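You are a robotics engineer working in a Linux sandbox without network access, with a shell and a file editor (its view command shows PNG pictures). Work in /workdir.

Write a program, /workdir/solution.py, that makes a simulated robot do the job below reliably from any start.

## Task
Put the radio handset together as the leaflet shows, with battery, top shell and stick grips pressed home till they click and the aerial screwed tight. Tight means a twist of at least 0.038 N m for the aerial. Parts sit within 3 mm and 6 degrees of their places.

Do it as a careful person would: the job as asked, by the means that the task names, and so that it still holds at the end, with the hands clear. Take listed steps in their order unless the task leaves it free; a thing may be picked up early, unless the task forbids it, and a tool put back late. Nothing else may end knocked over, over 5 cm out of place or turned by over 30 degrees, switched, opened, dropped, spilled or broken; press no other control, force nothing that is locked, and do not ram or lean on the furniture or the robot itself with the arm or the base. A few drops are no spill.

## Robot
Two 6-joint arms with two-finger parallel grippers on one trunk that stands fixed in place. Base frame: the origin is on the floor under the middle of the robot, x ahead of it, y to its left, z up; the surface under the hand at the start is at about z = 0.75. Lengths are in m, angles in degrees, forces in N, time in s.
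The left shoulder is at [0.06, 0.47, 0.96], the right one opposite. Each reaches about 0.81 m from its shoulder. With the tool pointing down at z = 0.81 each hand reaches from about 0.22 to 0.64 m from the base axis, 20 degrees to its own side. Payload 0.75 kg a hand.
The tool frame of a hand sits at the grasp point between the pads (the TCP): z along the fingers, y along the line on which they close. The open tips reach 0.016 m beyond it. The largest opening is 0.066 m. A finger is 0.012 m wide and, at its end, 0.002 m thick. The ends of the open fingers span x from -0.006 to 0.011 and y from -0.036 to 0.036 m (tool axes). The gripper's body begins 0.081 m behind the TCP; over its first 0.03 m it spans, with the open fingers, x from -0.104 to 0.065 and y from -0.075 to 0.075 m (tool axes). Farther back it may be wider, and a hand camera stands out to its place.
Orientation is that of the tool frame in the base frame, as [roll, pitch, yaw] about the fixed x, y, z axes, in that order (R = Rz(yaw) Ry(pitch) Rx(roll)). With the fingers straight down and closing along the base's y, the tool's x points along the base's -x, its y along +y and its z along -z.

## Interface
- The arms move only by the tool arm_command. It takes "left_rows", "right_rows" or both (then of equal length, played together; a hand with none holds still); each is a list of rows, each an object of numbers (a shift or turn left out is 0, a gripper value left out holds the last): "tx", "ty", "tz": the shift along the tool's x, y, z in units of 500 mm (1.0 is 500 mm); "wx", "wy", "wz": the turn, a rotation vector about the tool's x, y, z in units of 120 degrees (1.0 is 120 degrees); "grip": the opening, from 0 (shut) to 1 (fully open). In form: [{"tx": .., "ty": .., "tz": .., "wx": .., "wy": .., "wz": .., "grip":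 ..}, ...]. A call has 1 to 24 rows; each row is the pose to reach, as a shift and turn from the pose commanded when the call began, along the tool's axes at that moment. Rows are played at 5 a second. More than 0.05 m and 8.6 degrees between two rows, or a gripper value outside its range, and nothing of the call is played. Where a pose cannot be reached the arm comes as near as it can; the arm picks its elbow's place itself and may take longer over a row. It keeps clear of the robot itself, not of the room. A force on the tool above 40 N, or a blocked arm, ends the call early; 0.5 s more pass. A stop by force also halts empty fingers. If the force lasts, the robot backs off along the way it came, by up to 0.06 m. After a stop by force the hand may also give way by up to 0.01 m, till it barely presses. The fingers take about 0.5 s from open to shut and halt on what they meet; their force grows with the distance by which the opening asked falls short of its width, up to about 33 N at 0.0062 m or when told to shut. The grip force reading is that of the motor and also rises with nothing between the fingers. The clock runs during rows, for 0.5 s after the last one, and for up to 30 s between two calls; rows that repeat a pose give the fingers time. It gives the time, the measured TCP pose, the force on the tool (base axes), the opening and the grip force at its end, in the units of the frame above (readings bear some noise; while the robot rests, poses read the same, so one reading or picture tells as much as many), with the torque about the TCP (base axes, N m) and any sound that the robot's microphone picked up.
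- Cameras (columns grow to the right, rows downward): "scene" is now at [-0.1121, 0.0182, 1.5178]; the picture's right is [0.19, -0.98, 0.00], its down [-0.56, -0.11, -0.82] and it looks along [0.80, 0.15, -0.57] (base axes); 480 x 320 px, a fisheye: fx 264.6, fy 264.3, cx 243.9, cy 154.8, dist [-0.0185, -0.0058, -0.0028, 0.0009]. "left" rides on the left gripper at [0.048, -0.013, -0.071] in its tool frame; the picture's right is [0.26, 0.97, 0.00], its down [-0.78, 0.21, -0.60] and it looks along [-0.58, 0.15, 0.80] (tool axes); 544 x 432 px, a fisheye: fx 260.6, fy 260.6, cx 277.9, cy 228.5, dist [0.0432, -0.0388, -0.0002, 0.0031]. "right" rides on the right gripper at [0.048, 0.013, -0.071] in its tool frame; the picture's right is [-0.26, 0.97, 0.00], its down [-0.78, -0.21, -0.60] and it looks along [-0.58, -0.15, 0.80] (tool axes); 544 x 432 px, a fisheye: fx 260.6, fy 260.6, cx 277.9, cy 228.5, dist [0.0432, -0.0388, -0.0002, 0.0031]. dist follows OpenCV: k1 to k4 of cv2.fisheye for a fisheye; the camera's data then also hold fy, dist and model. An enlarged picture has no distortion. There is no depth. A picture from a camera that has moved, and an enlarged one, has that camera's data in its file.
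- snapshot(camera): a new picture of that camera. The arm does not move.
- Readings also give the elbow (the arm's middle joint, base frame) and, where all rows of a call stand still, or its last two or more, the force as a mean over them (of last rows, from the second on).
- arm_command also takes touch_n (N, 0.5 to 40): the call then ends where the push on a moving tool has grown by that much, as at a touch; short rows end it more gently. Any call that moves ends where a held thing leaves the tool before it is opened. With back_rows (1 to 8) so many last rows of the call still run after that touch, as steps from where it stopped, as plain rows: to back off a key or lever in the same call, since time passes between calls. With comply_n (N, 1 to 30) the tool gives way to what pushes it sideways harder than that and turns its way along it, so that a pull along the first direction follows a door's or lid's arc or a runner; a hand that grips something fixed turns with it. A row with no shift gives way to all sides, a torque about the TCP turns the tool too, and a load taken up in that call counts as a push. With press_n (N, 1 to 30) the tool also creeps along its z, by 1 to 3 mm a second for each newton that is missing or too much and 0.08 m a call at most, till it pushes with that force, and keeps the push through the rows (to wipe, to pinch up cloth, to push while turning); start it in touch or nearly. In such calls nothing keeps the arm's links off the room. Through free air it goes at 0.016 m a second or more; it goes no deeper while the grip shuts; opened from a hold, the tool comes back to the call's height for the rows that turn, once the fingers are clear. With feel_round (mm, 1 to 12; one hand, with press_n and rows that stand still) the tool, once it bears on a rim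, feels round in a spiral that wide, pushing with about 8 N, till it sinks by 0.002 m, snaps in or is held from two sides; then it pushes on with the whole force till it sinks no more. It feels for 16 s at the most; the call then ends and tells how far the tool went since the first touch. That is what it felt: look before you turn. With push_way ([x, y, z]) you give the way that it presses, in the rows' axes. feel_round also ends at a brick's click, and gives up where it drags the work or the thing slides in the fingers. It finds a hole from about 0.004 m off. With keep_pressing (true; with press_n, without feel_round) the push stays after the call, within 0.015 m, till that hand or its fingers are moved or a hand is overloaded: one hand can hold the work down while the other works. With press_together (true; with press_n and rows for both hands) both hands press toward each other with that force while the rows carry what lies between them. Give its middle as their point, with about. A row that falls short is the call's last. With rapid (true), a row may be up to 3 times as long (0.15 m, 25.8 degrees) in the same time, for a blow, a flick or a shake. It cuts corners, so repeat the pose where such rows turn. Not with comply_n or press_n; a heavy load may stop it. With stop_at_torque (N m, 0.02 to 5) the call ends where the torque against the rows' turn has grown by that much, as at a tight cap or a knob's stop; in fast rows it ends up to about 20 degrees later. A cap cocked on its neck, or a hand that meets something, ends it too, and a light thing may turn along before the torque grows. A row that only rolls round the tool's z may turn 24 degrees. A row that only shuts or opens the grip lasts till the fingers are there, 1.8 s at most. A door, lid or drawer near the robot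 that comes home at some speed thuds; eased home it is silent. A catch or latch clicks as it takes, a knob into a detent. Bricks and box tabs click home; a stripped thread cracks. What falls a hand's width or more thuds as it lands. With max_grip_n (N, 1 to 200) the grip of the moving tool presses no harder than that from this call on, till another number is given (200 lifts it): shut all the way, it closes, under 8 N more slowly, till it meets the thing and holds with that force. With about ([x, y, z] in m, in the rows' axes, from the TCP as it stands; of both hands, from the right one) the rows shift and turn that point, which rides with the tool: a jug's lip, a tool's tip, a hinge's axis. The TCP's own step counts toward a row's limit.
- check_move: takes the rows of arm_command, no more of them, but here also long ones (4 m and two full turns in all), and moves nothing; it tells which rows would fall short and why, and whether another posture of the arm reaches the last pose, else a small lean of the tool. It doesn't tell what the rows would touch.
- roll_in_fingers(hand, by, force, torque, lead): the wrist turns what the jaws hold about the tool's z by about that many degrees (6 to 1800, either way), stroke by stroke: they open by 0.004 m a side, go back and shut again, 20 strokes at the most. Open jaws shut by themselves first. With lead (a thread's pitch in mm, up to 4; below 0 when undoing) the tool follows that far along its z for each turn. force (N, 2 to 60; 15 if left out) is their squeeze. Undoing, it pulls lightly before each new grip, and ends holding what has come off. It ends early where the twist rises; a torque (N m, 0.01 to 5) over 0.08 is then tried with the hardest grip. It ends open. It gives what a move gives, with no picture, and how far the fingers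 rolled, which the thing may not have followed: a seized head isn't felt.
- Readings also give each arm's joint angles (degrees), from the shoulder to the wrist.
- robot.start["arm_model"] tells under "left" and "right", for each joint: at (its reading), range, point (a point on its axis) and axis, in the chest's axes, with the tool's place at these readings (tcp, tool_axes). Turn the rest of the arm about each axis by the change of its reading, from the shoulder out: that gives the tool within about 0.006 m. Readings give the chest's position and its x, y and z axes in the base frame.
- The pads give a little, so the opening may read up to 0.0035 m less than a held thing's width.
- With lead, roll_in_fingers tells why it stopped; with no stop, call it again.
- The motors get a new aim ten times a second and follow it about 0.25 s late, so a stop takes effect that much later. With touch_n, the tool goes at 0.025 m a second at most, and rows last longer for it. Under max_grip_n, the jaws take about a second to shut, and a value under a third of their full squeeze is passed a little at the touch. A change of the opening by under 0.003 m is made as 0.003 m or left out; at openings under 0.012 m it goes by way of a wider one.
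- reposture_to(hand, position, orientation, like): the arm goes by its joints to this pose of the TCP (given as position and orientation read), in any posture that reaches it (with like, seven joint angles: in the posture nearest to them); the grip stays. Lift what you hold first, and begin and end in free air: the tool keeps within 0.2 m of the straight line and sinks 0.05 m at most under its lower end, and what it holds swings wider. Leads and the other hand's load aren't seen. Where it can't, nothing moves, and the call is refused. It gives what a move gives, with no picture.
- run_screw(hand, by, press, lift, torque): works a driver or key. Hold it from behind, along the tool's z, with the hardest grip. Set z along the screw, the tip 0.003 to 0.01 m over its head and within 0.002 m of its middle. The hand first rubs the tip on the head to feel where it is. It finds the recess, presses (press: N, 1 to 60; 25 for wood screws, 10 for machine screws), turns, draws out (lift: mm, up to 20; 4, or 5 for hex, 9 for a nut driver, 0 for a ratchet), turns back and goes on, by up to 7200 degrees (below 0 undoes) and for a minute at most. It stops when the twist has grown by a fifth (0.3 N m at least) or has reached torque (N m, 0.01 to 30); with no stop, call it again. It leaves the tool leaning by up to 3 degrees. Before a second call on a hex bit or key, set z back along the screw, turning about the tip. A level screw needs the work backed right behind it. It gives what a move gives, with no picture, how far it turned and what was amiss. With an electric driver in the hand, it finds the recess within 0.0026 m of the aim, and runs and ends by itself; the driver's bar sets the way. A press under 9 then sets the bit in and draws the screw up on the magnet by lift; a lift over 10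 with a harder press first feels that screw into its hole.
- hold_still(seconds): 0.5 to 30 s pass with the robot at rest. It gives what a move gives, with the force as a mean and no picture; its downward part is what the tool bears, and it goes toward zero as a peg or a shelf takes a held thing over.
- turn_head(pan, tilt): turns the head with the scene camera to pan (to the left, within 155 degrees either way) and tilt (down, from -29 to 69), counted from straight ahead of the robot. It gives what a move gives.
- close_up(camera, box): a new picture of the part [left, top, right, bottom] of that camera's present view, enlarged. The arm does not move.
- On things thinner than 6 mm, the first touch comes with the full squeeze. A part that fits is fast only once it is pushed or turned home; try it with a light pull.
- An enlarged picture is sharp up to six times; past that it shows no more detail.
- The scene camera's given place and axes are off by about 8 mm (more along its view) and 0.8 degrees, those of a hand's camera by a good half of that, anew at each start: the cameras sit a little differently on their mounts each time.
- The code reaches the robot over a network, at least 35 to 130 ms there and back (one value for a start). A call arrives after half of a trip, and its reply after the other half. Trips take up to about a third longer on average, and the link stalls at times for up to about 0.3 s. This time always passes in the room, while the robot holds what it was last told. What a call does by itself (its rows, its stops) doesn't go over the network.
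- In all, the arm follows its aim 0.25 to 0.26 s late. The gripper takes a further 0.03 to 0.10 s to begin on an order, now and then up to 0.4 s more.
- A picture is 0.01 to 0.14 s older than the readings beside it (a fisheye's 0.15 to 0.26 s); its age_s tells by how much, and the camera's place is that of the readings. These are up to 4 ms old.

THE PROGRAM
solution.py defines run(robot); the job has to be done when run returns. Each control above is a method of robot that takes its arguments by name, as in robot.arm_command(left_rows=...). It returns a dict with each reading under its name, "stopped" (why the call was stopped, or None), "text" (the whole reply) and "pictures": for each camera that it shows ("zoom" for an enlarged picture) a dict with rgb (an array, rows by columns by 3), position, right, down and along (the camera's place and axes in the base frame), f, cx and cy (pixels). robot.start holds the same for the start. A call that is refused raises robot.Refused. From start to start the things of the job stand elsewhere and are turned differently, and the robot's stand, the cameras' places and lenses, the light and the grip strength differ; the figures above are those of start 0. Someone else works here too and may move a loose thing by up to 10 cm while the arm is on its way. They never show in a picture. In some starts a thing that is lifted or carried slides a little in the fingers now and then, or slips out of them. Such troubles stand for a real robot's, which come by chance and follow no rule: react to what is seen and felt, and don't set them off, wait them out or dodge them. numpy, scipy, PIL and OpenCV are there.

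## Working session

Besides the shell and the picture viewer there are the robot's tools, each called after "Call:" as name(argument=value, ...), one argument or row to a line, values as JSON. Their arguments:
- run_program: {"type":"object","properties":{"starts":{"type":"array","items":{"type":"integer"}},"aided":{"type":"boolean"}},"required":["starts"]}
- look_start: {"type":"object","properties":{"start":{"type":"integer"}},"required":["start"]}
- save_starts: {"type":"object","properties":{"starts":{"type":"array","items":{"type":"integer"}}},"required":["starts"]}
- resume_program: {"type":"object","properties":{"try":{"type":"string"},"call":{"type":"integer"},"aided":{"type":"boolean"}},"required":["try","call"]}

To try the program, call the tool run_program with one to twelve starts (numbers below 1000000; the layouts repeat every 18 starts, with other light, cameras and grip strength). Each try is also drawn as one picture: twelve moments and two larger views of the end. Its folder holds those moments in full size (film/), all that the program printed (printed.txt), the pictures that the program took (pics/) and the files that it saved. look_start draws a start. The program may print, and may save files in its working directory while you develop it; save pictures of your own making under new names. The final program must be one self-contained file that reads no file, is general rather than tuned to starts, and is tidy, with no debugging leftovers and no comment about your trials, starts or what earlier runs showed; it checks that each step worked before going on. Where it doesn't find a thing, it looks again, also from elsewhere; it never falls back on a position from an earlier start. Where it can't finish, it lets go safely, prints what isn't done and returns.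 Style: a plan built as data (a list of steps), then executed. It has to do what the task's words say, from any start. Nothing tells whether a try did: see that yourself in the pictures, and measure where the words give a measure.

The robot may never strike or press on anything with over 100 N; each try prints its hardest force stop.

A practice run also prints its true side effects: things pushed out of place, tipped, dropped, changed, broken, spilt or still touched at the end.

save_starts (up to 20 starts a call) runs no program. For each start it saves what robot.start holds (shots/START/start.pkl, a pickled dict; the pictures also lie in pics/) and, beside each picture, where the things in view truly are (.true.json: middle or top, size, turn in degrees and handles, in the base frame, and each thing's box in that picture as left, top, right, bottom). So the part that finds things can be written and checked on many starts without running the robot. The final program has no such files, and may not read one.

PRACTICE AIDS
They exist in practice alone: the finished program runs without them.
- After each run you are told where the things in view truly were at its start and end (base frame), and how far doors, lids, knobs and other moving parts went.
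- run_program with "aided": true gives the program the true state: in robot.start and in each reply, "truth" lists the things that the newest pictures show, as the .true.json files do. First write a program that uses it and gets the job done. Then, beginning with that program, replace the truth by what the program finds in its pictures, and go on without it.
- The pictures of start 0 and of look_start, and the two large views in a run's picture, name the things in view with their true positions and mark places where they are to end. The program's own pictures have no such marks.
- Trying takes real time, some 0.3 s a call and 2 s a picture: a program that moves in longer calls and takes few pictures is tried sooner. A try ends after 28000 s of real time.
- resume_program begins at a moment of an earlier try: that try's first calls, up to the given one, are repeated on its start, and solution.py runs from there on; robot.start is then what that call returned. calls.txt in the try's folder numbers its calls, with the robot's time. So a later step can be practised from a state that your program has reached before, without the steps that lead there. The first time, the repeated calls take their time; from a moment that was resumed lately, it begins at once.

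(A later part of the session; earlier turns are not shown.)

```bash
cd /workdir/dev; cat x4.py; for s in 19 29 21; do echo "### $s"; sed -n '/===== screw/,$p' ../runs/029_start$s/log.txt | grep -v "      J" | cut -c1-150 | head -70; done
```

```text
def tr(rig,tag):
    r=rig.call('snapshot',camera='scene'); t=[o for o in r.get('truth',{}).get('things',r.get('truth',[])) if o['name'] in('aerial','lower shell')] if isinstance(r.get('truth'),dict) else [o for o in r.get('truth',[]) if o['name'] in('aerial','lower shell')]
    say(tag,[(o['centre'],o['yaw'],o['tilt'],o['foot_top_z']) for o in t])
def run(robot):
    rig=Rig(robot); RIG[0]=rig; bench=Bench(rig); hands={a:Hand(a,bench) for a in rig.arms}
    try:
        for h in hands.values(): h.arm.follow(h.arm.line(h.rest),False)
        assert bench.find_fixture(0,52); bench.survey()
        st=PLAN[6]; part=bench.parts[st.part]; seat=pose(np.array(st.seat)*MM)
        move=next_move(rig.arms,part,bench.fixture@seat,st.entry*MM,bench.fixture,bench.relief(part))
        h=hands[move.arm]; a=h.arm; say('move',a.side,move.last,move.cost,'lean',np.degrees(np.arccos(-move.pick[2,2])),np.degrees(np.arccos(-move.place[2,2])))
        h.calibrate(); tr(rig,'start')
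        h.pick(part,move); entry=st.entry*MM
        h.fixture=bench.fixture
        h.travel(raised(move.place,entry+0.02))
        for hh,reach in((0.008,0.012),(0.004,0.004)):
            h.fixture=h.watch(h.fixture@seat,reach); h.go(raised(h.tool_for(h.fixture@seat),entry+hh),0.3)
        for _ in range(4):
            h.fixture=h.watch(h.fixture@seat,0.003)
            goal,point=h.tool_for(h.fixture@seat),h.held[:3,3]
            a.steer(raised(goal,entry-0.0005),point,0.0004)
            a.lower(point,-a.miss(raised(goal,entry-0.003),point)[2])
            h.fixture=h.watch(h.fixture@seat,0.003); tr(rig,'lowered')
            a.push(a.q,point,[4,6,6]); h.fixture=h.watch(h.fixture@seat,0.003); tr(rig,'pushed')
            off=gap(h.fixture@seat,a.tool@h.held)
            if np.linalg.norm(off[:2])<0.001: break
            h.go(raised(goal,entry+0.004),0.3)
        def to(deg,stepdeg=8,**o):
            base=a.aim; q6=np.degrees(a.linkage.inverse(base)[5]); d=deg-q6; n=min(int(abs(d)/stepdeg)+1,24)
            ok=a.play([base@pose(R=about(2,math.radians(d)*(k+1)/n)) for k in range(n)],**o)
            if not ok: a.aim=base@pose(R=about(2,a.q[5]-math.radians(q6)))
            return 'ok' if ok else 'S%.0f'%(np.degrees(a.q[5]))
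        def yaw():
            r=rig.call('snapshot',camera='scene'); T=r['truth']; T=T['things'] if isinstance(T,dict) else T
            return [(o['yaw'],o['foot_top_z'][0]) for o in T if o['name']=='aerial']
        a.send([a.q+a.bias]*2); a.grip(0.02); h.part=None
        A=h.fixture@pose((0,-0.069,0.0325)); BEAD=np.array([0,0,0.1125]); AX=np.array([0,0,0.0138])
        def align():
            global A2
            R=a.tool[:3,:3]; T=pose(carry(A,BEAD)+[0,0,0.0138],R); h.go(raised(T,0.012),0.3)
            shot=a.look(carry(A,part.corners),20); seen=locate(part.shape,A,[shot],h.screens(),0.004,stiffness=belief((3,3,0.1),1,1))[0]; T=pose(carry(seen,BEAD)+[0,0,0.0138],R); h.go(T,0.3)
            for _ in range(3):
                if np.linalg.norm(a.miss(T,PAD))>0.0008: a.nudge(T,PAD)
            return seen
        to(0,20); A=align(); to(-90,20)
        for k in range(10):
            w=a.grip(0); to(90); say('stroke',k,w,yaw()); a.grip(0.018)
            if k in(4,): to(0,20); A=raised(A,-0.003); A=align()
            to(-90,20)
        def tw(): 
            out=[]
            for _ in range(4): rig.call('hold_still',seconds=0.5); out.append(a.reading('ft_torque')[2])
            return np.mean(out)
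        G=[];O=[]
        for k in range(10):
            s=-90+k*15; to(s,20); a.grip(0); to(s+25,4); G.append(tw()); a.grip(0.018); to(s,20); to(s+25,4); O.append(tw())
        say('stroke twist',(np.array(G)*100).round(1),(np.array(O)*100).round(1),np.mean(G)-np.mean(O),np.std(np.subtract(G,O)),yaw())
        to(0,20); h.go(raised(a.tool,0.02),0.3)
        foot=A[:3,3]; away=unit((foot-a.linkage.shoulder)*(1,1,0)); hd=math.degrees(math.atan2(away[1],away[0]))
        def tool(spin,lean=32): return pose(foot+[0,0,0.014],rpy(yaw=hd+spin)@rpy(0,-lean)@rpy(yaw=180)@DOWN)@pose(-PAD)
        a.opening=0.028; a.follow(a.line(raised(tool(35),0.12),0.5)); say('tool',a.tool.round(2),np.degrees(a.q))
        h.go(raised(tool(35),0.03),0.3); foot=locate(bench.handset,h.fixture,[a.look(carry(h.fixture,block((-0.04,0.04),(-0.1,0),(0,0.04))))],h.screens(),0.006,stiffness=belief(5,1.5))[0]@[0,-0.069,0.0285,1]; foot=foot[:3]
        for F in (20,200):
            h.go(tool(35),0.3); a.nudge(tool(35),PAD); w=a.grip(0,max_grip_n=F)
            for s in (20,5,-10,-25): a.follow(a.line(tool(s),0.3),False); say('stroke base',F,s,w,yaw())
            a.grip(0.028)
            for s in (-10,5,20): h.go(tool(s),0.4)
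    except Failure as e: say('FAIL',e); print('FAIL',e)
    except Exception:
        import traceback; say(traceback.format_exc()[-900:]); print('CRASH')
    finally: dump()
### 19
 922.7 ===== screw aerial cpu 204
 922.7  >> screw right
 928.7   fit 167 centre_on 0.88 [0.2 0.5 0.  0.  0.1 0. ]
 934.2     n [-0.5 -0.4 -0.4]
 937.2   grip 0.0 -> 5.5  29.8 N
 942.5     spun to 119 [1.1 1.2 1. ]
 948.3   grip 0.0 -> 5.2  29.6 N
 953.6     spun to 119 [-1.  -1.1  0. ]
 959.5   grip 0.0 -> 5.5  30.0 N
 964.9     spun to 119 [-0.4  0.2 -0.7]
 970.8   grip 0.0 -> 5.2  29.9 N
 976.2     spun to 120 [2.5 1.4 0.4]
 981.8   grip 0.0 -> 5.2  30.1 N
 987.1     spun to 119 [-1.4 -1.   0.2]
 993.0   grip 0.0 -> 5.2  30.1 N
 998.6     spun to 120 [ 1.1  1.4 -0.3]
1004.4   grip 0.0 -> 5.2  30.3 N
1009.8     spun to 120 [ 1.   1.  -0.1]
1015.7   grip 0.0 -> 5.5  29.9 N
1017.7   TEXT arm_command stopped in row 6 (right hand): the held thing left the tool; the commanded pose is now the measured one
1017.7     spun to -64 [-5.6 -6.  -1.8]
1021.4   grip 0.0 -> 0.0  22.8 N
1024.3     lower 3.0 short -0.4
1025.5   grip 0.0 -> 0.0  23.4 N
1028.5     lower 3.0 short 1.1
1029.7   grip 0.0 -> 0.0  23.6 N
1032.7     lower 3.0 short 0.4
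1034.7   grip 0.0 -> 0.0  22.9 N
1035.9   FAILURE the fingers do not get hold of the aerial @ screw new new
1046.6  >> screw right
1051.7   fit 169 centre_on 0.90 [ 0.  -0.1 -0.   0.8  0.9 -0. ]
1057.3     n [-0.   0.1  0.4]
1060.2   grip 0.0 -> 5.5  30.0 N
1065.6     spun to 119 [-1.6 -2.  -0.1]
1071.4   grip 0.0 -> 5.5  29.4 N
1076.8     spun to 119 [-2.2 -4.1  0.1]
1083.0   grip 0.0 -> 5.5  29.8 N
1088.4     spun to 119 [ 1.1  1.5 -0.6]
1094.3   grip 0.0 -> 5.5  30.2 N
1099.7     spun to 119 [4.9 4.9 1.2]
1105.6   grip 0.0 -> 5.5  30.2 N
1111.0     spun to 119 [3.4 3.8 1. ]
1116.7   grip 0.0 -> 5.5  30.2 N
1122.2     spun to 119 [5.2 4.9 1.6]
1128.0   grip 0.0 -> 5.5  30.2 N
1133.5     spun to 119 [ 0.5 -1.2  0.8]
1139.3   grip 0.0 -> 5.5  29.8 N
1144.7     spun to 119 [6.9 6.6 3.7]
1150.4   grip 0.0 -> 5.5  29.9 N
1155.8     spun to 119 [2.7 4.4 1.6]
1160.7   fit 171 check 0.92 [-0.1  0.2  1.1 -0.   0.1 -0. ]
1160.7   CHECK 0.2 1.1 0.1 handset 0.61
### 29
 692.2 ===== screw aerial cpu 156
 699.9  >> screw left
 706.6   fit 170 centre_on 0.73 [ 0.3  0.1  0.  -0.1 -0.3  0. ]
 712.2     n [-0.  -0.2 -0.6]
 715.6   grip 0.0 -> 5.8  32.8 N
 721.1     spun to 119 [ 4.  -4.4  1.9]
 727.6   grip 0.0 -> 6.0  33.1 N
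 733.1     spun to 119 [-6.   4.7 -0.3]
 739.9   grip 0.0 -> 6.0  33.6 N
 745.4     spun to 119 [ 12.7 -14.2   5. ]
 752.6   grip 0.0 -> 6.0  32.3 N
 758.0     spun to 119 [-5.6  5.2 -0.6]
 764.4   grip 0.0 -> 5.4  33.0 N
 768.6   TEXT arm_command stopped in row 15 (left hand): the held thing left the tool; the commanded pose is now the measured one
 768.6     spun to 52 [-5.8  5.1 -2.2]
 773.8   grip 0.0 -> 0.0  25.8 N
 776.9     lower 3.0 short 1.8
 778.1   grip 0.0 -> 0.0  25.6 N
 781.2     lower 3.0 short 1.5
 782.4   grip 0.0 -> 0.0  25.7 N
 785.5     lower 3.0 short 2.6
 786.7   grip 0.0 -> 0.0  25.8 N
 788.4   FAILURE the fingers do not get hold of the aerial @ screw new new
 798.0  >> screw left
 805.1   fit 172 centre_on 0.73 [-0.2  0.2 -0.  -0.6 -0.3 -0. ]
 810.6     n [-0.3  1.2 -4. ]
 812.5     n [ 0.5 -0.7  2. ]
 814.1     n [-0.7  1.2  1.2]
 817.3   grip 0.0 -> 6.0  33.2 N
 822.9     spun to 119 [ 1.  -1.5  0.3]
 829.0   grip 0.0 -> 6.0  32.7 N
 834.5     spun to 119 [-13.9  15.2  -4.6]
 841.2   grip 0.0 -> 5.8  32.9 N
 846.7     spun to 119 [  7.5 -10.2   1.4]
 853.1   grip 0.0 -> 5.4  33.1 N
 858.7     spun to 119 [-3.4  2.2  1.2]
 865.1   grip 0.0 -> 5.3  32.4 N
 867.0   TEXT arm_command stopped in row 6 (left hand): the held thing left the tool; the commanded pose is now the measured one
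 867.0     spun to -68 [ 5.8 -7.5  1.7]
 871.5   grip 0.0 -> 0.0  25.9 N
 874.6     lower 3.0 short 2.0
 875.9   grip 0.0 -> 0.0  25.5 N
 878.9     lower 3.0 short 1.9
 880.2   grip 0.0 -> 0.0  25.6 N
 883.3     lower 3.0 short 0.7
 884.5   grip 0.0 -> 0.0  25.6 N
 886.3   FAILURE the fingers do not get hold of the aerial @ screw new new
 896.0  >> screw left
 901.2   fit 174 centre_on 0.69 [-0.4  0.3 -0.   0.4 -1.4  0. ]
 906.7     n [-0.   0.4  0.5]
 909.8   grip 0.0 -> 5.8  33.0 N
 915.4     spun to 119 [ 0.4 -2.7 -0.3]
 921.4   grip 0.0 -> 5.8  33.6 N
 926.9     spun to 119 [-10.3   9.6  -0.1]
 933.5   grip 0.0 -> 5.8  33.0 N
 939.0     spun to 119 [ 8.8 -9.3  2.1]
 945.6   grip 0.0 -> 5.4  33.1 N
 951.1     spun to 119 [-1.2 -0.6 -0.2]
 957.1   grip 0.0 -> 5.3  32.9 N
 959.2   TEXT arm_command stopped in row 5 (left hand): the held thing left the tool; the commanded pose is now the measured one
 959.2     spun to -67 [ 5.8 -6.3  2.3]
 963.7   grip 0.0 -> 0.0  25.8 N
 966.8     lower 3.0 short 2.8
 968.1   grip 0.0 -> 0.0  25.7 N
 971.4     lower 3.0 short -1.0
 972.6   grip 0.0 -> 5.3  33.3 N
 974.6   TEXT arm_command stopped in row 5 (left hand): the held thing left the tool; the commanded pose is now the measured one
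 974.6     spun to -69 [ 5.4 -5.8  1.8]
 978.8   grip 0.0 -> 0.0  25.2 N
 981.9     lower 3.0 short -0.4
### 21
 610.0 ===== screw aerial cpu 141
 617.7  >> screw left
 623.1   fit 121 centre_on 0.86 [ 0.4 -0.2 -0.  -0.4  0.5  0. ]
 630.1   grip 0.0 -> 5.5  29.6 N
 635.6     spun to 119 [-7.2  9.9 -0.7]
 641.7   grip 0.0 -> 5.3  29.7 N
 647.1     spun to 119 [-6.5  7.9  0.2]
 653.1   grip 0.0 -> 5.5  30.1 N
 659.0     spun to 119 [-0.1  1.5  0.3]
 664.8   grip 0.0 -> 5.1  30.3 N
 670.2     spun to 119 [ 1.9 -4.4  1.5]
 676.3   grip 0.0 -> 5.1  29.9 N
 681.7     spun to 119 [-2.5  2.3  0.7]
 687.8   grip 0.0 -> 5.1  30.1 N
 693.3     spun to 119 [-4.6  6.6 -0.3]
 699.3   grip 0.0 -> 5.1  29.9 N
 704.7     spun to 119 [-1.4  2.5  0.3]
 710.7   grip 0.0 -> 5.5  30.3 N
 716.1     spun to 119 [-10.4  12.9   0. ]
 722.3   grip 0.0 -> 5.5  29.7 N
 727.8     spun to 119 [ 0.7 -0.9  0.1]
 733.2   fit 123 check 0.83 [ 0.1  0.1 -0.2 -0.7  0.2 -0. ]
 733.2   CHECK 0.1 -0.2 0.7 handset 0.75
```

```bash
cd /workdir; grep -l "stroke" runs/*/log.txt runs/*/printed.txt 2>/dev/null | head -20; for f in $(grep -l "stroke twist" runs/*/log.txt 2>/dev/null); do echo "## $f"; grep -E "stroke|start|pushed" $f | cut -c1-260; done; ls runs | tail -30
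```

```text
runs/023_start1/log.txt
runs/024_start1/log.txt
runs/025_start1/log.txt
runs/026_start1/log.txt
runs/027_start1/log.txt
## runs/026_start1/log.txt
  56.4 start [([0.325, -0.222, 0.822], -90.0, 0, [0.764, 0.881]), ([0.365, 0.0, 0.781], -90.0, 0, [0.764, 0.799])]
  98.2 pushed [([0.364, -0.069, 0.855], -69.0, 0, [0.796, 0.914]), ([0.365, 0.0, 0.781], -90.0, 0, [0.764, 0.799])]
 120.5 stroke 0 0.0054 [(111.0, 0.795)]
 130.6 stroke 1 0.0054 [(-68.0, 0.795)]
 140.7 stroke 2 0.0051 [(113.0, 0.795)]
 150.7 stroke 3 0.0051 [(-67.0, 0.794)]
 160.6 stroke 4 0.0051 [(113.0, 0.794)]
 175.1 stroke 5 0.0 [(113.0, 0.793)]
 185.3 stroke 6 0.0 [(113.0, 0.793)]
 195.4 stroke 7 0.0 [(113.0, 0.793)]
 205.6 stroke 8 0.0 [(113.0, 0.793)]
 215.8 stroke 9 0.0 [(113.0, 0.793)]
 389.6 stroke twist [ 9.8 12.2  9.  12.   9.8 13.   0.3 12.8 10.8 11. ] [ 8.2 11.   9.5  9.3 11.   9.5  8.8 11.2 10.5  9.2] 0.002250000000000002 0.032024404756372915 [(-64.0, 0.793)]
## runs/027_start1/log.txt
  54.2 start [([0.325, -0.222, 0.822], -90.0, 0, [0.764, 0.881]), ([0.365, 0.0, 0.781], -90.0, 0, [0.764, 0.799])]
  89.9 pushed [([0.364, -0.07, 0.854], -81.0, 0, [0.795, 0.912]), ([0.365, 0.0, 0.782], -90.0, 0, [0.764, 0.8])]
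 111.6 stroke 0 0.0051 [(101.0, 0.795)]
 121.6 stroke 1 0.0051 [(-77.0, 0.795)]
 131.7 stroke 2 0.0054 [(104.0, 0.794)]
 141.7 stroke 3 0.0054 [(-74.0, 0.794)]
 151.9 stroke 4 0.0054 [(106.0, 0.794)]
 166.5 stroke 5 0.0054 [(-72.0, 0.794)]
 176.6 stroke 6 0.0054 [(108.0, 0.793)]
 186.6 stroke 7 0.0054 [(-70.0, 0.792)]
 196.2 stroke 8 0.0054 [(-81.0, 0.793)]
 205.9 stroke 9 0.0051 [(-81.0, 0.792)]
 373.8 stroke twist [11.5 13.2 14.  11.  12.5 16.8 10.8 15.  14.5  7.8] [ 9.5 10.5 14.2  9.  12.5 13.8 10.2 13.5  9.3  8.8] 0.015750000000000014 0.01757306177078997 [(-81.0, 0.792)]
 401.5 stroke base 20 20 0.0109 [(-81.0, 0.792)]
 409.7 stroke base 20 5 0.0109 [(-81.0, 0.793)]
 443.6 stroke base 20 -10 0.0109 [(-105.0, 0.802)]
 450.2 stroke base 20 -25 0.0109 [(-121.0, 0.801)]
 499.6 stroke base 200 20 0.0 [(-110.0, 0.802)]
 507.9 stroke base 200 5 0.0 [(-110.0, 0.802)]
 542.1 stroke base 200 -10 0.0 [(-108.0, 0.802)]
 548.8 stroke base 200 -25 0.0 [(-108.0, 0.802)]
014_start1
015_start109
015_start110
015_start111
015_start112
015_start115
015_start117
015_start122
015_start123
016_start0
016_start2
017_start0
018_start0
019_start0
019_start2
020_start0
020_start2
021_start0
022_start1
023_start1
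024_start1
025_start1
026_start1
027_start1
028_start0
028_start1
029_start18
029_start19
029_start21
029_start29
```

```bash
cd /workdir; for f in runs/023_start1 runs/024_start1 runs/025_start1; do echo "## $f"; grep -v -E "      J|  fit " $f/log.txt | tail -32 | cut -c1-330; grep -c roll $f/calls.txt; done; grep -l roll_in runs/*/calls.txt
```

```text
## runs/023_start1
   9.2  find aerial (array([ -40. , -222.6,    0.2]), array([-0., -0., -0.]))
   9.2 move right True 0.005780498985681204 lean 1.4787793334710982e-06 4.517745487845102e-06
  55.7 start [{'centre': [0.325, -0.222, 0.822], 'yaw': -90.0, 'tilt': 0, 'foot_top_z': [0.764, 0.881]}, {'centre': [0.365, 0.0, 0.781], 'yaw': -90.0, 'tilt': 0, 'foot_top_z': [0.764, 0.799]}]
  69.9   grip 0.0 -> 2.6  32.3 N
  91.9     lower 7.6 short 2.0
  91.9 lowered [{'centre': [0.364, -0.069, 0.856], 'yaw': -81.0, 'tilt': 1, 'foot_top_z': [0.797, 0.915]}, {'centre': [0.365, 0.0, 0.782], 'yaw': -90.0, 'tilt': 0, 'foot_top_z': [0.764, 0.799]}]
  94.3     push 6 True [ 0.1 -0.1 -0.4] F [3.  2.8 2.9]
  94.3 pushed [{'centre': [0.364, -0.069, 0.855], 'yaw': -82.0, 'tilt': 1, 'foot_top_z': [0.797, 0.914]}, {'centre': [0.365, 0.0, 0.781], 'yaw': -90.0, 'tilt': 0, 'foot_top_z': [0.764, 0.799]}]
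 108.8   TEXT roll_in_fingers fingers rolled: 49.0 / stopped: the twist at the wrist rose to the torque asked for
 108.8 ROLL ['fingers rolled: 49.0', 'strokes: 2', 'stopped: the twist at the wrist rose to the torque asked for'] [0.3626, -0.0663, 0.8452] 0.009
 108.8 rolled [{'centre': [0.365, -0.069, 0.853], 'yaw': -132.0, 'tilt': 0, 'foot_top_z': [0.795, 0.912]}, {'centre': [0.365, 0.0, 0.781], 'yaw': -90.0, 'tilt': 0, 'foot_top_z': [0.764, 0.799]}]
 122.4   TEXT roll_in_fingers fingers rolled: 26.0 / stopped: the twist at the wrist rose to the torque asked for
 122.4 ROLL ['fingers rolled: 26.0', 'strokes: 2', 'stopped: the twist at the wrist rose to the torque asked for'] [0.3635, -0.0663, 0.8453] 0.009
 122.4 rolled [{'centre': [0.365, -0.069, 0.853], 'yaw': -159.0, 'tilt': 0, 'foot_top_z': [0.795, 0.912]}, {'centre': [0.365, 0.0, 0.781], 'yaw': -90.0, 'tilt': 0, 'foot_top_z': [0.764, 0.799]}]
 145.1   TEXT roll_in_fingers fingers rolled: 2.0 / stopped: the arm has no room for the strokes
 145.1 ROLL ['fingers rolled: 2.0', 'strokes: 3', 'stopped: the arm has no room for the strokes'] [0.3623, -0.0673, 0.8455] 0.0026
 145.1 rolled [{'centre': [0.365, -0.069, 0.853], 'yaw': -162.0, 'tilt': 0, 'foot_top_z': [0.795, 0.912]}, {'centre': [0.365, 0.0, 0.782], 'yaw': -90.0, 'tilt': 0, 'foot_top_z': [0.764, 0.799]}]
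 180.8   TEXT roll_in_fingers fingers rolled: 2.0 / stopped: the arm has no room for the strokes
 180.8 ROLL ['fingers rolled: 2.0', 'strokes: 3', 'stopped: the arm has no room for the strokes'] [0.3641, -0.0683, 0.845] 0.0029
 180.8 rolled [{'centre': [0.368, -0.069, 0.855], 'yaw': -164.0, 'tilt': 2, 'foot_top_z': [0.796, 0.914]}, {'centre': [0.366, 0.0, 0.783], 'yaw': -90.0, 'tilt': 2, 'foot_top_z': [0.764, 0.801]}]
 211.7   TEXT roll_in_fingers fingers rolled: 3.0 / stopped: the arm has no room for the strokes
 211.7 ROLL ['fingers rolled: 3.0', 'strokes: 3', 'stopped: the arm has no room for the strokes'] [0.3635, -0.0685, 0.844] 0.0026
 211.7 rolled [{'centre': [0.366, -0.069, 0.854], 'yaw': -165.0, 'tilt': 0, 'foot_top_z': [0.795, 0.912]}, {'centre': [0.365, 0.0, 0.782], 'yaw': -90.0, 'tilt': 0, 'foot_top_z': [0.764, 0.8]}]
 240.5   TEXT roll_in_fingers fingers rolled: 2.0 / stopped: the arm has no room for the strokes
 240.5 ROLL ['fingers rolled: 2.0', 'strokes: 3', 'stopped: the arm has no room for the strokes'] [0.3634, -0.0667, 0.8438] 0.0026
 240.5 rolled [{'centre': [0.366, -0.07, 0.854], 'yaw': -167.0, 'tilt': 0, 'foot_top_z': [0.795, 0.912]}, {'centre': [0.365, 0.0, 0.782], 'yaw': -90.0, 'tilt': 0, 'foot_top_z': [0.764, 0.799]}]
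 287.2   TEXT roll_in_fingers fingers rolled: 2.0 / stopped: the arm has no room for the strokes
 287.2 ROLL ['fingers rolled: 2.0', 'strokes: 3', 'stopped: the arm has no room for the strokes'] [0.3651, -0.0674, 0.8446] 0.0026
 287.2 rolled [{'centre': [0.367, -0.071, 0.854], 'yaw': -167.0, 'tilt': 1, 'foot_top_z': [0.796, 0.913]}, {'centre': [0.366, -0.001, 0.783], 'yaw': -90.0, 'tilt': 1, 'foot_top_z': [0.764, 0.803]}]
 360.9   TEXT roll_in_fingers fingers rolled: 41.0 / stopped: the twist at the wrist rose to the torque asked for
 360.9 ROLL ['fingers rolled: 41.0', 'strokes: 3', 'stopped: the twist at the wrist rose to the torque asked for'] [0.3663, -0.0654, 0.8366] 0.0659
 360.9 rolled [{'centre': [0.365, -0.069, 0.853], 'yaw': 153.0, 'tilt': 0, 'foot_top_z': [0.795, 0.912]}, {'centre': [0.365, 0.0, 0.781], 'yaw': -90.0, 'tilt': 0, 'foot_top_z': [0.764, 0.799]}]
8
## runs/024_start1
 317.3   grip 0.0 -> 2.9  33.3 N
 326.7 stroke 10 w 2.9 tq [np.float64(0.13), np.float64(0.14), np.float64(0.18)] lag 7.4 pos [0.3641, -0.0656, 0.8436] [([0.366, -0.069, 0.851], -56.0, 1, [0.793, 0.91]), ([0.365, 0.0, 0.782], -90.0, 1, [0.764, 0.8])]
 328.1   grip 14.0 -> 13.4  0.1 N
 337.4     free [np.float64(0.05), np.float64(0.09)]
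 338.5   grip 0.0 -> 2.6  33.1 N
 347.9 stroke 11 w 2.6 tq [np.float64(0.15), np.float64(0.08), np.float64(0.13)] lag 2.1 pos [0.3636, -0.0658, 0.844] [([0.365, -0.069, 0.851], -56.0, 0, [0.793, 0.91]), ([0.365, 0.0, 0.782], -90.0, 0, [0.764, 0.799])]
 349.1   grip 14.0 -> 13.4  0.0 N
 358.1     free [np.float64(0.14), np.float64(0.1)]
 359.2   grip 0.0 -> 2.6  33.1 N
 368.6 stroke 12 w 2.6 tq [np.float64(0.16), np.float64(0.16), np.float64(0.17)] lag 5.7 pos [0.3644, -0.0662, 0.8441] [([0.365, -0.068, 0.851], -56.0, 0, [0.793, 0.91]), ([0.365, 0.0, 0.782], -90.0, 0, [0.764, 0.8])]
 369.8   grip 14.0 -> 13.4  0.1 N
 378.8     free [np.float64(0.16), np.float64(0.13)]
 380.0   grip 0.0 -> 2.9  32.6 N
 389.6 stroke 13 w 2.9 tq [np.float64(0.1), np.float64(0.13), np.float64(0.13)] lag -1.3 pos [0.3649, -0.0659, 0.8441] [([0.365, -0.068, 0.851], -56.0, 0, [0.793, 0.91]), ([0.365, 0.0, 0.782], -90.0, 0, [0.764, 0.8])]
 390.8   grip 14.0 -> 13.4  0.0 N
 399.8     free [np.float64(0.06), np.float64(0.06)]
 400.9   grip 0.0 -> 2.6  32.7 N
 410.3 stroke 14 w 2.6 tq [np.float64(0.14), np.float64(0.11), np.float64(0.11)] lag 2.1 pos [0.3642, -0.0657, 0.8451] [([0.366, -0.068, 0.851], -56.0, 0, [0.793, 0.91]), ([0.365, 0.0, 0.782], -90.0, 0, [0.764, 0.8])]
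 411.5   grip 14.0 -> 13.4  0.1 N
 420.6     free [np.float64(0.06), np.float64(0.07)]
 421.7   grip 0.0 -> 2.6  33.0 N
 431.1 stroke 15 w 2.6 tq [np.float64(0.15), np.float64(0.13), np.float64(0.14)] lag 2.2 pos [0.3649, -0.0662, 0.8446] [([0.365, -0.068, 0.851], -56.0, 0, [0.793, 0.91]), ([0.365, 0.0, 0.782], -90.0, 0, [0.764, 0.799])]
 432.3   grip 14.0 -> 13.4  0.0 N
 441.3     free [np.float64(0.17), np.float64(0.12)]
 442.5   grip 0.0 -> 2.6  32.5 N
 451.9 stroke 16 w 2.6 tq [np.float64(0.11), np.float64(0.1), np.float64(0.07)] lag 2.2 pos [0.3643, -0.0657, 0.8446] [([0.366, -0.069, 0.851], -56.0, 0, [0.792, 0.909]), ([0.365, 0.0, 0.782], -90.0, 0, [0.764, 0.799])]
 453.1   grip 14.0 -> 13.4  0.0 N
 462.2     free [np.float64(0.16), np.float64(0.17)]
 463.3   grip 0.0 -> 2.6  32.8 N
 472.7 stroke 17 w 2.6 tq [np.float64(0.09), np.float64(0.12), np.float64(0.1)] lag 3.9 pos [0.3636, -0.0658, 0.8447] [([0.365, -0.068, 0.851], -56.0, 0, [0.793, 0.91]), ([0.365, 0.0, 0.782], -90.0, 0, [0.764, 0.799])]
 473.9   grip 14.0 -> 13.4  0.2 N
 483.0     free [np.float64(0.07), np.float64(0.07)]
0
## runs/025_start1
 238.1   grip 0.0 -> 3.2  10.7 N
 247.3 stroke 9 [(0.02, 'ok')] [(-55.0, 0.792)] 10.1
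 248.3   grip 14.0 -> 14.1  0.1 N
 252.8   grip 0.0 -> 3.2  11.2 N
 270.6 stroke force 10 [(0.02, 'ok'), (0.03, 'ok'), (0.04, 'ok'), (0.05, 'ok'), (0.06, 'ok'), (0.08, 'ok'), (0.1, 'ok'), (0.13, 'ok')] [(-55.0, 0.792)] 10.1
 271.8   grip 14.0 -> 14.1  0.0 N
 275.8   grip 0.0 -> 2.9  20.4 N
 292.6 stroke force 20 [(0.02, 'ok'), (0.03, 'ok'), (0.04, 'ok'), (0.05, 'ok'), (0.06, 'ok'), (0.08, 'ok'), (0.1, 'ok'), (0.13, 'ok')] [(-60.0, 0.792)] 20.5
 293.6   grip 14.0 -> 13.8  0.1 N
 296.9   grip 0.0 -> 2.9  33.0 N
 314.7 stroke force 200 [(0.02, 'ok'), (0.03, 'ok'), (0.04, 'ok'), (0.05, 'ok'), (0.06, 'ok'), (0.08, 'ok'), (0.1, 'ok'), (0.13, 'ok')] [(-66.0, 0.792)] 33.4
 316.3   grip 14.0 -> 13.8  0.0 N
 332.5 stroke open [(0.02, 'ok'), (0.02, 'ok'), (0.03, 'ok'), (0.03, 'ok'), (0.04, 'ok'), (0.05, 'ok')]
 336.4   grip 0.0 -> 2.6  33.2 N
 337.5     push 10 True [ 0.1  0.1 -0.3] F [0.8 2.1 5.9]
 338.7     push 15 True [ 0.1  0.  -0.4] F [ 6.2  7.7 11.2]
 339.8     push 20 True [ 0.  -0.2 -0.5] F [ 4.7  3.8 14.5]
 341.0     push 25 True [-0.2 -0.3 -0.6] F [ 6.3  9.  19.4]
 342.1     push 30 True [-1.2 -2.5 -5.7] F [-2.6 -2.6 18.7]
 343.3     push 35 True [ -2.3  -3.6 -10.2] F [ 2.8  3.8 22.7]
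 345.4   grip 16.0 -> 16.0  0.0 N
 350.0     n [-0.7 -0.4 -0.2]
 351.6     n [ 0.3  0.5 -0.1]
 355.0   grip 0.0 -> 5.4  16.9 N
 370.8 stroke bead 15 [(0.03, 'ok'), (0.05, 'ok'), (0.07, 'ok'), (0.09, 'ok'), (0.11, 'ok'), (0.14, 'ok'), (0.18, 'ok'), (0.25, 'ok')] [(-67.0, 0.793)] 0.0058
 371.8   grip 16.0 -> 15.7  0.0 N
 375.1   grip 0.0 -> 5.1  33.5 N
 391.6 stroke bead 200 [(0.03, 'ok'), (0.05, 'ok'), (0.07, 'ok'), (0.09, 'ok'), (0.11, 'ok'), (0.14, 'ok'), (0.18, 'ok'), (0.25, 'ok')] [(-81.0, 0.793)] 0.0051
 392.8   grip 16.0 -> 16.0  0.0 N
 396.1   grip 0.0 -> 5.4  33.0 N
 411.5 stroke bead 200 [(0.03, 'ok'), (0.05, 'ok'), (0.07, 'ok'), (0.09, 'ok'), (0.11, 'ok'), (0.14, 'ok'), (0.18, 'ok'), (0.25, 'ok')] [(-81.0, 0.793)] 0.0051
 412.7   grip 16.0 -> 16.0  0.2 N
0
runs/023_start1/calls.txt
```

```bash
cd /workdir; for f in runs/024_start1 runs/025_start1; do echo "## $f"; grep -E "pushed|stroke|lowered" $f/log.txt | head -16 | cut -c1-220; done; for f in runs/028_start0 runs/028_start1; do echo "## $f"; sed -n '/===== lay aerial/,$p' $f/log.txt | grep -E "TRUTH|grip|CHECK|FAIL|>>"| cut -c1-200; done; ls runs/029_start21; cat runs/029_start21/printed.txt
```

```text
## runs/024_start1
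  87.0 lowered [([0.365, -0.066, 0.857], -70.0, 1, [0.799, 0.916]), ([0.365, 0.0, 0.781], -90.0, 0, [0.764, 0.799])]
  89.1 pushed [([0.365, -0.066, 0.857], -70.0, 0, [0.799, 0.916]), ([0.365, 0.0, 0.781], -90.0, 0, [0.764, 0.799])]
 101.5 lowered [([0.365, -0.068, 0.854], -70.0, 1, [0.796, 0.913]), ([0.365, 0.0, 0.781], -90.0, 0, [0.764, 0.799])]
 103.8 pushed [([0.365, -0.069, 0.854], -69.0, 0, [0.796, 0.913]), ([0.365, 0.0, 0.782], -90.0, 0, [0.764, 0.8])]
 119.8 stroke 0 w 2.6 tq [np.float64(0.07), np.float64(0.12), np.float64(0.04)] lag 0.4 pos [0.3645, -0.0658, 0.8433] [([0.365, -0.068, 0.855], 132.0, 1, [0.796, 0.913]), ([0.365, 0.001, 0.782], -90.0, 1, [0.764, 0.801])
 140.2 stroke 1 w 2.6 tq [np.float64(0.07), np.float64(0.09), np.float64(0.11)] lag 3.9 pos [0.3639, -0.0652, 0.8434] [([0.366, -0.068, 0.853], -28.0, 0, [0.795, 0.912]), ([0.365, 0.0, 0.782], -90.0, 0, [0.764, 0.8])]
 160.8 stroke 2 w 2.6 tq [np.float64(0.06), np.float64(0.11), np.float64(0.06)] lag 3.9 pos [0.3636, -0.0653, 0.8439] [([0.365, -0.068, 0.854], 170.0, 0, [0.795, 0.912]), ([0.365, 0.0, 0.782], -90.0, 0, [0.764, 0.8])]
 181.3 stroke 3 w 2.6 tq [np.float64(0.09), np.float64(0.13), np.float64(0.14)] lag 2.2 pos [0.3641, -0.0656, 0.8437] [([0.366, -0.068, 0.853], 11.0, 0, [0.795, 0.912]), ([0.365, 0.0, 0.782], -90.0, 0, [0.764, 0.8])]
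 202.2 stroke 4 w 2.6 tq [np.float64(0.11), np.float64(0.08), np.float64(0.06)] lag 2.1 pos [0.3641, -0.0656, 0.8442] [([0.365, -0.068, 0.853], -148.0, 0, [0.794, 0.911]), ([0.365, 0.0, 0.782], -90.0, 0, [0.764, 0.8])]
 222.9 stroke 5 w 2.6 tq [np.float64(0.08), np.float64(0.1), np.float64(0.13)] lag 3.9 pos [0.3643, -0.0655, 0.8444] [([0.366, -0.068, 0.852], 53.0, 0, [0.794, 0.911]), ([0.365, 0.0, 0.782], -90.0, 0, [0.764, 0.8])]
 243.6 stroke 6 w 2.9 tq [np.float64(0.07), np.float64(0.09), np.float64(0.11)] lag 0.4 pos [0.3638, -0.0656, 0.8449] [([0.366, -0.068, 0.852], -107.0, 0, [0.793, 0.91]), ([0.365, 0.0, 0.782], -90.0, 0, [0.764, 0.8])]
 264.4 stroke 7 w 2.9 tq [np.float64(0.14), np.float64(0.12), np.float64(0.14)] lag 0.5 pos [0.3647, -0.0663, 0.8438] [([0.365, -0.068, 0.851], 93.0, 0, [0.793, 0.91]), ([0.365, 0.0, 0.782], -90.0, 0, [0.764, 0.8])]
 285.1 stroke 8 w 2.6 tq [np.float64(0.15), np.float64(0.11), np.float64(0.11)] lag 3.9 pos [0.3635, -0.0653, 0.8446] [([0.366, -0.068, 0.852], -55.0, 1, [0.793, 0.91]), ([0.365, 0.0, 0.782], -90.0, 1, [0.764, 0.8])]
 305.9 stroke 9 w 2.6 tq [np.float64(0.17), np.float64(0.13), np.float64(0.19)] lag 7.4 pos [0.3643, -0.0659, 0.845] [([0.365, -0.068, 0.851], -56.0, 0, [0.793, 0.91]), ([0.365, 0.0, 0.782], -90.0, 0, [0.764, 0.8])]
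 326.7 stroke 10 w 2.9 tq [np.float64(0.13), np.float64(0.14), np.float64(0.18)] lag 7.4 pos [0.3641, -0.0656, 0.8436] [([0.366, -0.069, 0.851], -56.0, 1, [0.793, 0.91]), ([0.365, 0.0, 0.782], -90.0, 1, [0.764, 0.8])]
 347.9 stroke 11 w 2.6 tq [np.float64(0.15), np.float64(0.08), np.float64(0.13)] lag 2.1 pos [0.3636, -0.0658, 0.844] [([0.365, -0.069, 0.851], -56.0, 0, [0.793, 0.91]), ([0.365, 0.0, 0.782], -90.0, 0, [0.764, 0.799])]
## runs/025_start1
  96.8 lowered [([0.364, -0.07, 0.856], -81.0, 0, [0.797, 0.914]), ([0.365, 0.0, 0.781], -90.0, 0, [0.764, 0.799])]
  99.2 pushed [([0.364, -0.07, 0.855], -81.0, 0, [0.796, 0.913]), ([0.365, 0.0, 0.782], -90.0, 0, [0.764, 0.799])]
 113.5 stroke 0 [(0.02, 'ok')] [(140.0, 0.795)] 10.7
 128.8 stroke 1 [(0.02, 'ok')] [(-10.0, 0.795)] 9.6
 143.0 stroke 2 [(0.02, 'ok')] [(-154.0, 0.794)] 11.3
 157.6 stroke 3 [(0.02, 'ok')] [(57.0, 0.794)] 10.5
 172.7 stroke 4 [(0.02, 'ok')] [(-82.0, 0.794)] 10.7
 188.3 stroke 5 [(0.02, 'ok')] [(127.0, 0.794)] 10.1
 203.2 stroke 6 [(0.02, 'ok')] [(-32.0, 0.793)] 15.3
 217.9 stroke 7 [(0.02, 'ok')] [(177.0, 0.793)] 11.1
 232.4 stroke 8 [(0.02, 'ok')] [(32.0, 0.793)] 11.7
 247.3 stroke 9 [(0.02, 'ok')] [(-55.0, 0.792)] 10.1
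 270.6 stroke force 10 [(0.02, 'ok'), (0.03, 'ok'), (0.04, 'ok'), (0.05, 'ok'), (0.06, 'ok'), (0.08, 'ok'), (0.1, 'ok'), (0.13, 'ok')] [(-55.0, 0.792)] 10.1
 292.6 stroke force 20 [(0.02, 'ok'), (0.03, 'ok'), (0.04, 'ok'), (0.05, 'ok'), (0.06, 'ok'), (0.08, 'ok'), (0.1, 'ok'), (0.13, 'ok')] [(-60.0, 0.792)] 20.5
 314.7 stroke force 200 [(0.02, 'ok'), (0.03, 'ok'), (0.04, 'ok'), (0.05, 'ok'), (0.06, 'ok'), (0.08, 'ok'), (0.1, 'ok'), (0.13, 'ok')] [(-66.0, 0.792)] 33.4
 332.5 stroke open [(0.02, 'ok'), (0.02, 'ok'), (0.03, 'ok'), (0.03, 'ok'), (0.04, 'ok'), (0.05, 'ok')]
## runs/028_start0
 590.1   grip 0.0 -> 2.5  33.1 N
 633.7   CHECK 0.2 -1.5 0.1 handset 0.71
 633.7   TRUTH [('top sh', [0.365, 0.1, 0.785], -90.0, 0), ('aerial', [0.365, 0.031, 0.853], -135.0, 0), ('lower ', [0.365, 0.1, 0.781], -90.0, 0)]
 641.3   TRUTH [('aerial', [0.365, 0.031, 0.853], -135.0, 0)]
 641.3  >> screw left
 659.4   grip 0.0 -> 5.5  32.8 N
 671.8   grip 0.0 -> 5.5  33.0 N
 681.9   grip 0.0 -> 5.5  33.6 N
 694.2   grip 0.0 -> 5.1  32.9 N
 705.9   TRUTH [('aerial', [0.365, 0.031, 0.853], -133.0, 0)]
 705.9   TRUTH [('aerial', [0.365, 0.031, 0.853], -133.0, 0)]
 705.9  >> screw left
 721.5   FAILURE the aerial is not on its stud @ centre_on screw new
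 747.5   TRUTH [('aerial', [0.365, 0.031, 0.853], -140.0, 0)]
 747.5  >> screw left
 785.4   grip 0.0 -> 0.0  23.1 N
 790.9   grip 0.0 -> 0.0  25.7 N
 796.8   grip 0.0 -> 0.0  26.2 N
 801.3   grip 0.0 -> 0.0  25.3 N
 806.8   grip 0.0 -> 0.0  26.1 N
 812.8   grip 0.0 -> 0.0  25.5 N
 818.5   grip 0.0 -> 0.0  25.5 N
 822.0   FAILURE the fingers do not get hold of the aerial @ screw new new
 840.7   TRUTH [('aerial', [0.365, 0.031, 0.853], -140.0, 0)]
 840.7  >> screw left
 842.9   FAILURE the arm was stopped on its way @ travel centre_on screw
 854.8   TRUTH [('aerial', [0.365, 0.031, 0.853], -140.0, 0)]
 854.8  >> screw left
 874.0   grip 0.0 -> 0.0  25.3 N
 879.0   grip 0.0 -> 0.0  26.0 N
 884.1   grip 0.0 -> 0.0  25.5 N
 889.0   grip 0.0 -> 0.0  26.1 N
 893.9   grip 0.0 -> 0.0  25.8 N
 898.8   grip 0.0 -> 0.0  26.0 N
 903.7   grip 0.0 -> 0.0  26.2 N
 906.6   FAILURE the fingers do not get hold of the aerial @ screw new new
 916.1   TRUTH [('aerial', [0.365, 0.036, 0.854], -140.0, 5)]
 916.1  >> screw left
 921.1   FAILURE the aerial is not on its stud @ centre_on screw new
 930.2   TRUTH [('aerial', [0.365, 0.036, 0.854], -140.0, 5)]
 930.2  >> screw left
 944.9   grip 0.0 -> 5.4  32.9 N
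 957.3   grip 0.0 -> 0.0  22.5 N
 962.3   grip 0.0 -> 0.0  26.1 N
 967.2   grip 0.0 -> 0.0  25.9 N
 972.1   grip 0.0 -> 0.0  25.9 N
 976.9   grip 0.0 -> 0.0  25.8 N
 981.8   grip 0.0 -> 0.0  25.8 N
 984.7   FAILURE the fingers do not get hold of the aerial @ screw new new
 993.9   TRUTH [('aerial', [0.365, 0.031, 0.853], 45.0, 0)]
 993.9  >> screw left
1010.4   grip 0.0 -> 5.5  32.8 N
1020.2   grip 0.0 -> 5.5  33.1 N
1032.5   grip 0.0 -> 5.1  33.3 N
1044.8   grip 0.0 -> 5.5  32.6 N
1053.6   TRUTH [('aerial', [0.366, 0.031, 0.853], -51.0, 0)]
1053.6   TRUTH [('aerial', [0.366, 0.031, 0.853], -51.0, 0)]
1053.6  >> screw left
1075.8   grip 0.0 -> 3.0  33.1 N
1080.7   grip 0.0 -> 2.7  33.3 N
1085.6   grip 0.0 -> 2.7  32.6 N
1090.5   grip 0.0 -> 2.7  32.9 N
1095.4   grip 0.0 -> 2.6  33.1 N
1100.3   grip 0.0 -> 3.2  32.4 N
1105.2   grip 0.0 -> 3.5  33.0 N
1108.2   FAILURE the fingers do not get hold of the aerial @ screw new new
1118.1   TRUTH [('aerial', [0.366, 0.03, 0.853], -57.0, 0)]
1118.1  >> screw left
1136.8   grip 0.0 -> 5.1  32.1 N
1149.2   grip 0.0 -> 5.2  33.6 N
1159.5   grip 0.0 -> 5.1  33.1 N
1171.8   grip 0.0 -> 5.5  32.6 N
1180.9   TRUTH [('aerial', [0.364, 0.031, 0.853], -151.0, 0)]
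1180.9   TRUTH [('aerial', [0.364, 0.031, 0.853], -151.0, 0)]
1180.9  >> screw left
1202.8   grip 0.0 -> 3.9  32.7 N
1207.6   grip 0.0 -> 2.9  33.3 N
1212.5   grip 0.0 -> 2.9  32.9 N
1217.2   grip 0.0 -> 2.6  33.4 N
1222.0   grip 0.0 -> 0.0  31.5 N
1227.0   grip 0.0 -> 0.0  33.0 N
1231.8   grip 0.0 -> 0.0  28.1 N
1234.8   FAILURE the fingers do not get hold of the aerial @ screw new new
## runs/028_start1
calls.txt
film
film.png
log.pkl
log.txt
pics
printed.txt
solution.py
The handset is put together.
```

```bash
cd /workdir/dev; cat fits.py zoomfit.py; python3 fits.py 029_start29 170 170r 172; cat ../runs/029_start29/calls.txt | sed -n '560,566p' | cut -c1-400
```

```text
from dv import *
import glob
def load(run): return pickle.load(open(glob.glob(f'/workdir/runs/{run}')[0]+'/log.pkl','rb'))
def unpack(d): s=Shape(); s.__dict__.update(d); return s
def parts_of(e):
    sh=Shot(dict(rgb=cv2.imdecode(e['rgb'],1),f=e['f'],cx=e['cx'],cy=e['cy']),e['T']); return unpack(e['shape']),sh,[(unpack(a),b,c) for a,b,c in e['screens']]
if __name__=='__main__':
    L=load(sys.argv[1])['fits']; ims=[]
    for a in sys.argv[2:]:
        im=None
        for i in a.rstrip('r').split('+'):
            e=L[int(i)]; shape,sh,scr=parts_of(e); im=bright(sh.rgb,0.7) if a.endswith('r') else overlay(shape,e['fit'],sh,scr,k=1,img=im)
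        if sh.rgb.shape[0]!=480: im=np.ascontiguousarray(im[::-1,::-1])
        cv2.putText(im,a+' '+e['who'],(3,14),0,0.5,(255,255,0)); ims.append(im)
    tile(ims,min(3,len(ims)),rot=False)
from fits import *
import os; SZ=int(os.environ.get("SZ",640)); COLS=int(os.environ.get("COLS",2))
L=load(sys.argv[1])['fits']; ims=[]
for a in sys.argv[2:]:
    im=None
    for i in a.rstrip('r').split('+'):
        e=L[int(i)]; shape,sh,scr=parts_of(e); im=bright(sh.rgb,0.7,2) if a.endswith('r') else overlay(shape,e['fit'],sh,scr,k=2,img=im)
    px=seen_edges(shape,e['fit'],sh,scr)[2]*2
    lo=np.maximum(px.min(0)-30,0).astype(int); hi=(px.max(0)+30).astype(int); im=im[lo[1]:hi[1],lo[0]:hi[0]]
    k=SZ/max(im.shape); im=cv2.resize(im,None,fx=k,fy=k,interpolation=cv2.INTER_CUBIC if k>1 else cv2.INTER_AREA)
    if sh.rgb.shape[0]!=480: im=np.ascontiguousarray(im[::-1,::-1])
    cv2.putText(im,a+' '+e['who'],(3,14),0,0.5,(255,255,0)); ims.append(im)
tile(ims,min(COLS,len(ims)),rot=False)
560 1123.2 s arm_command
561 1124.5 s arm_command
562 1126.8 s arm_command
563 1128.1 s arm_command
564 1129.3 s arm_command
565 1133.0 s arm_command
566 1134.9 s arm_command
```

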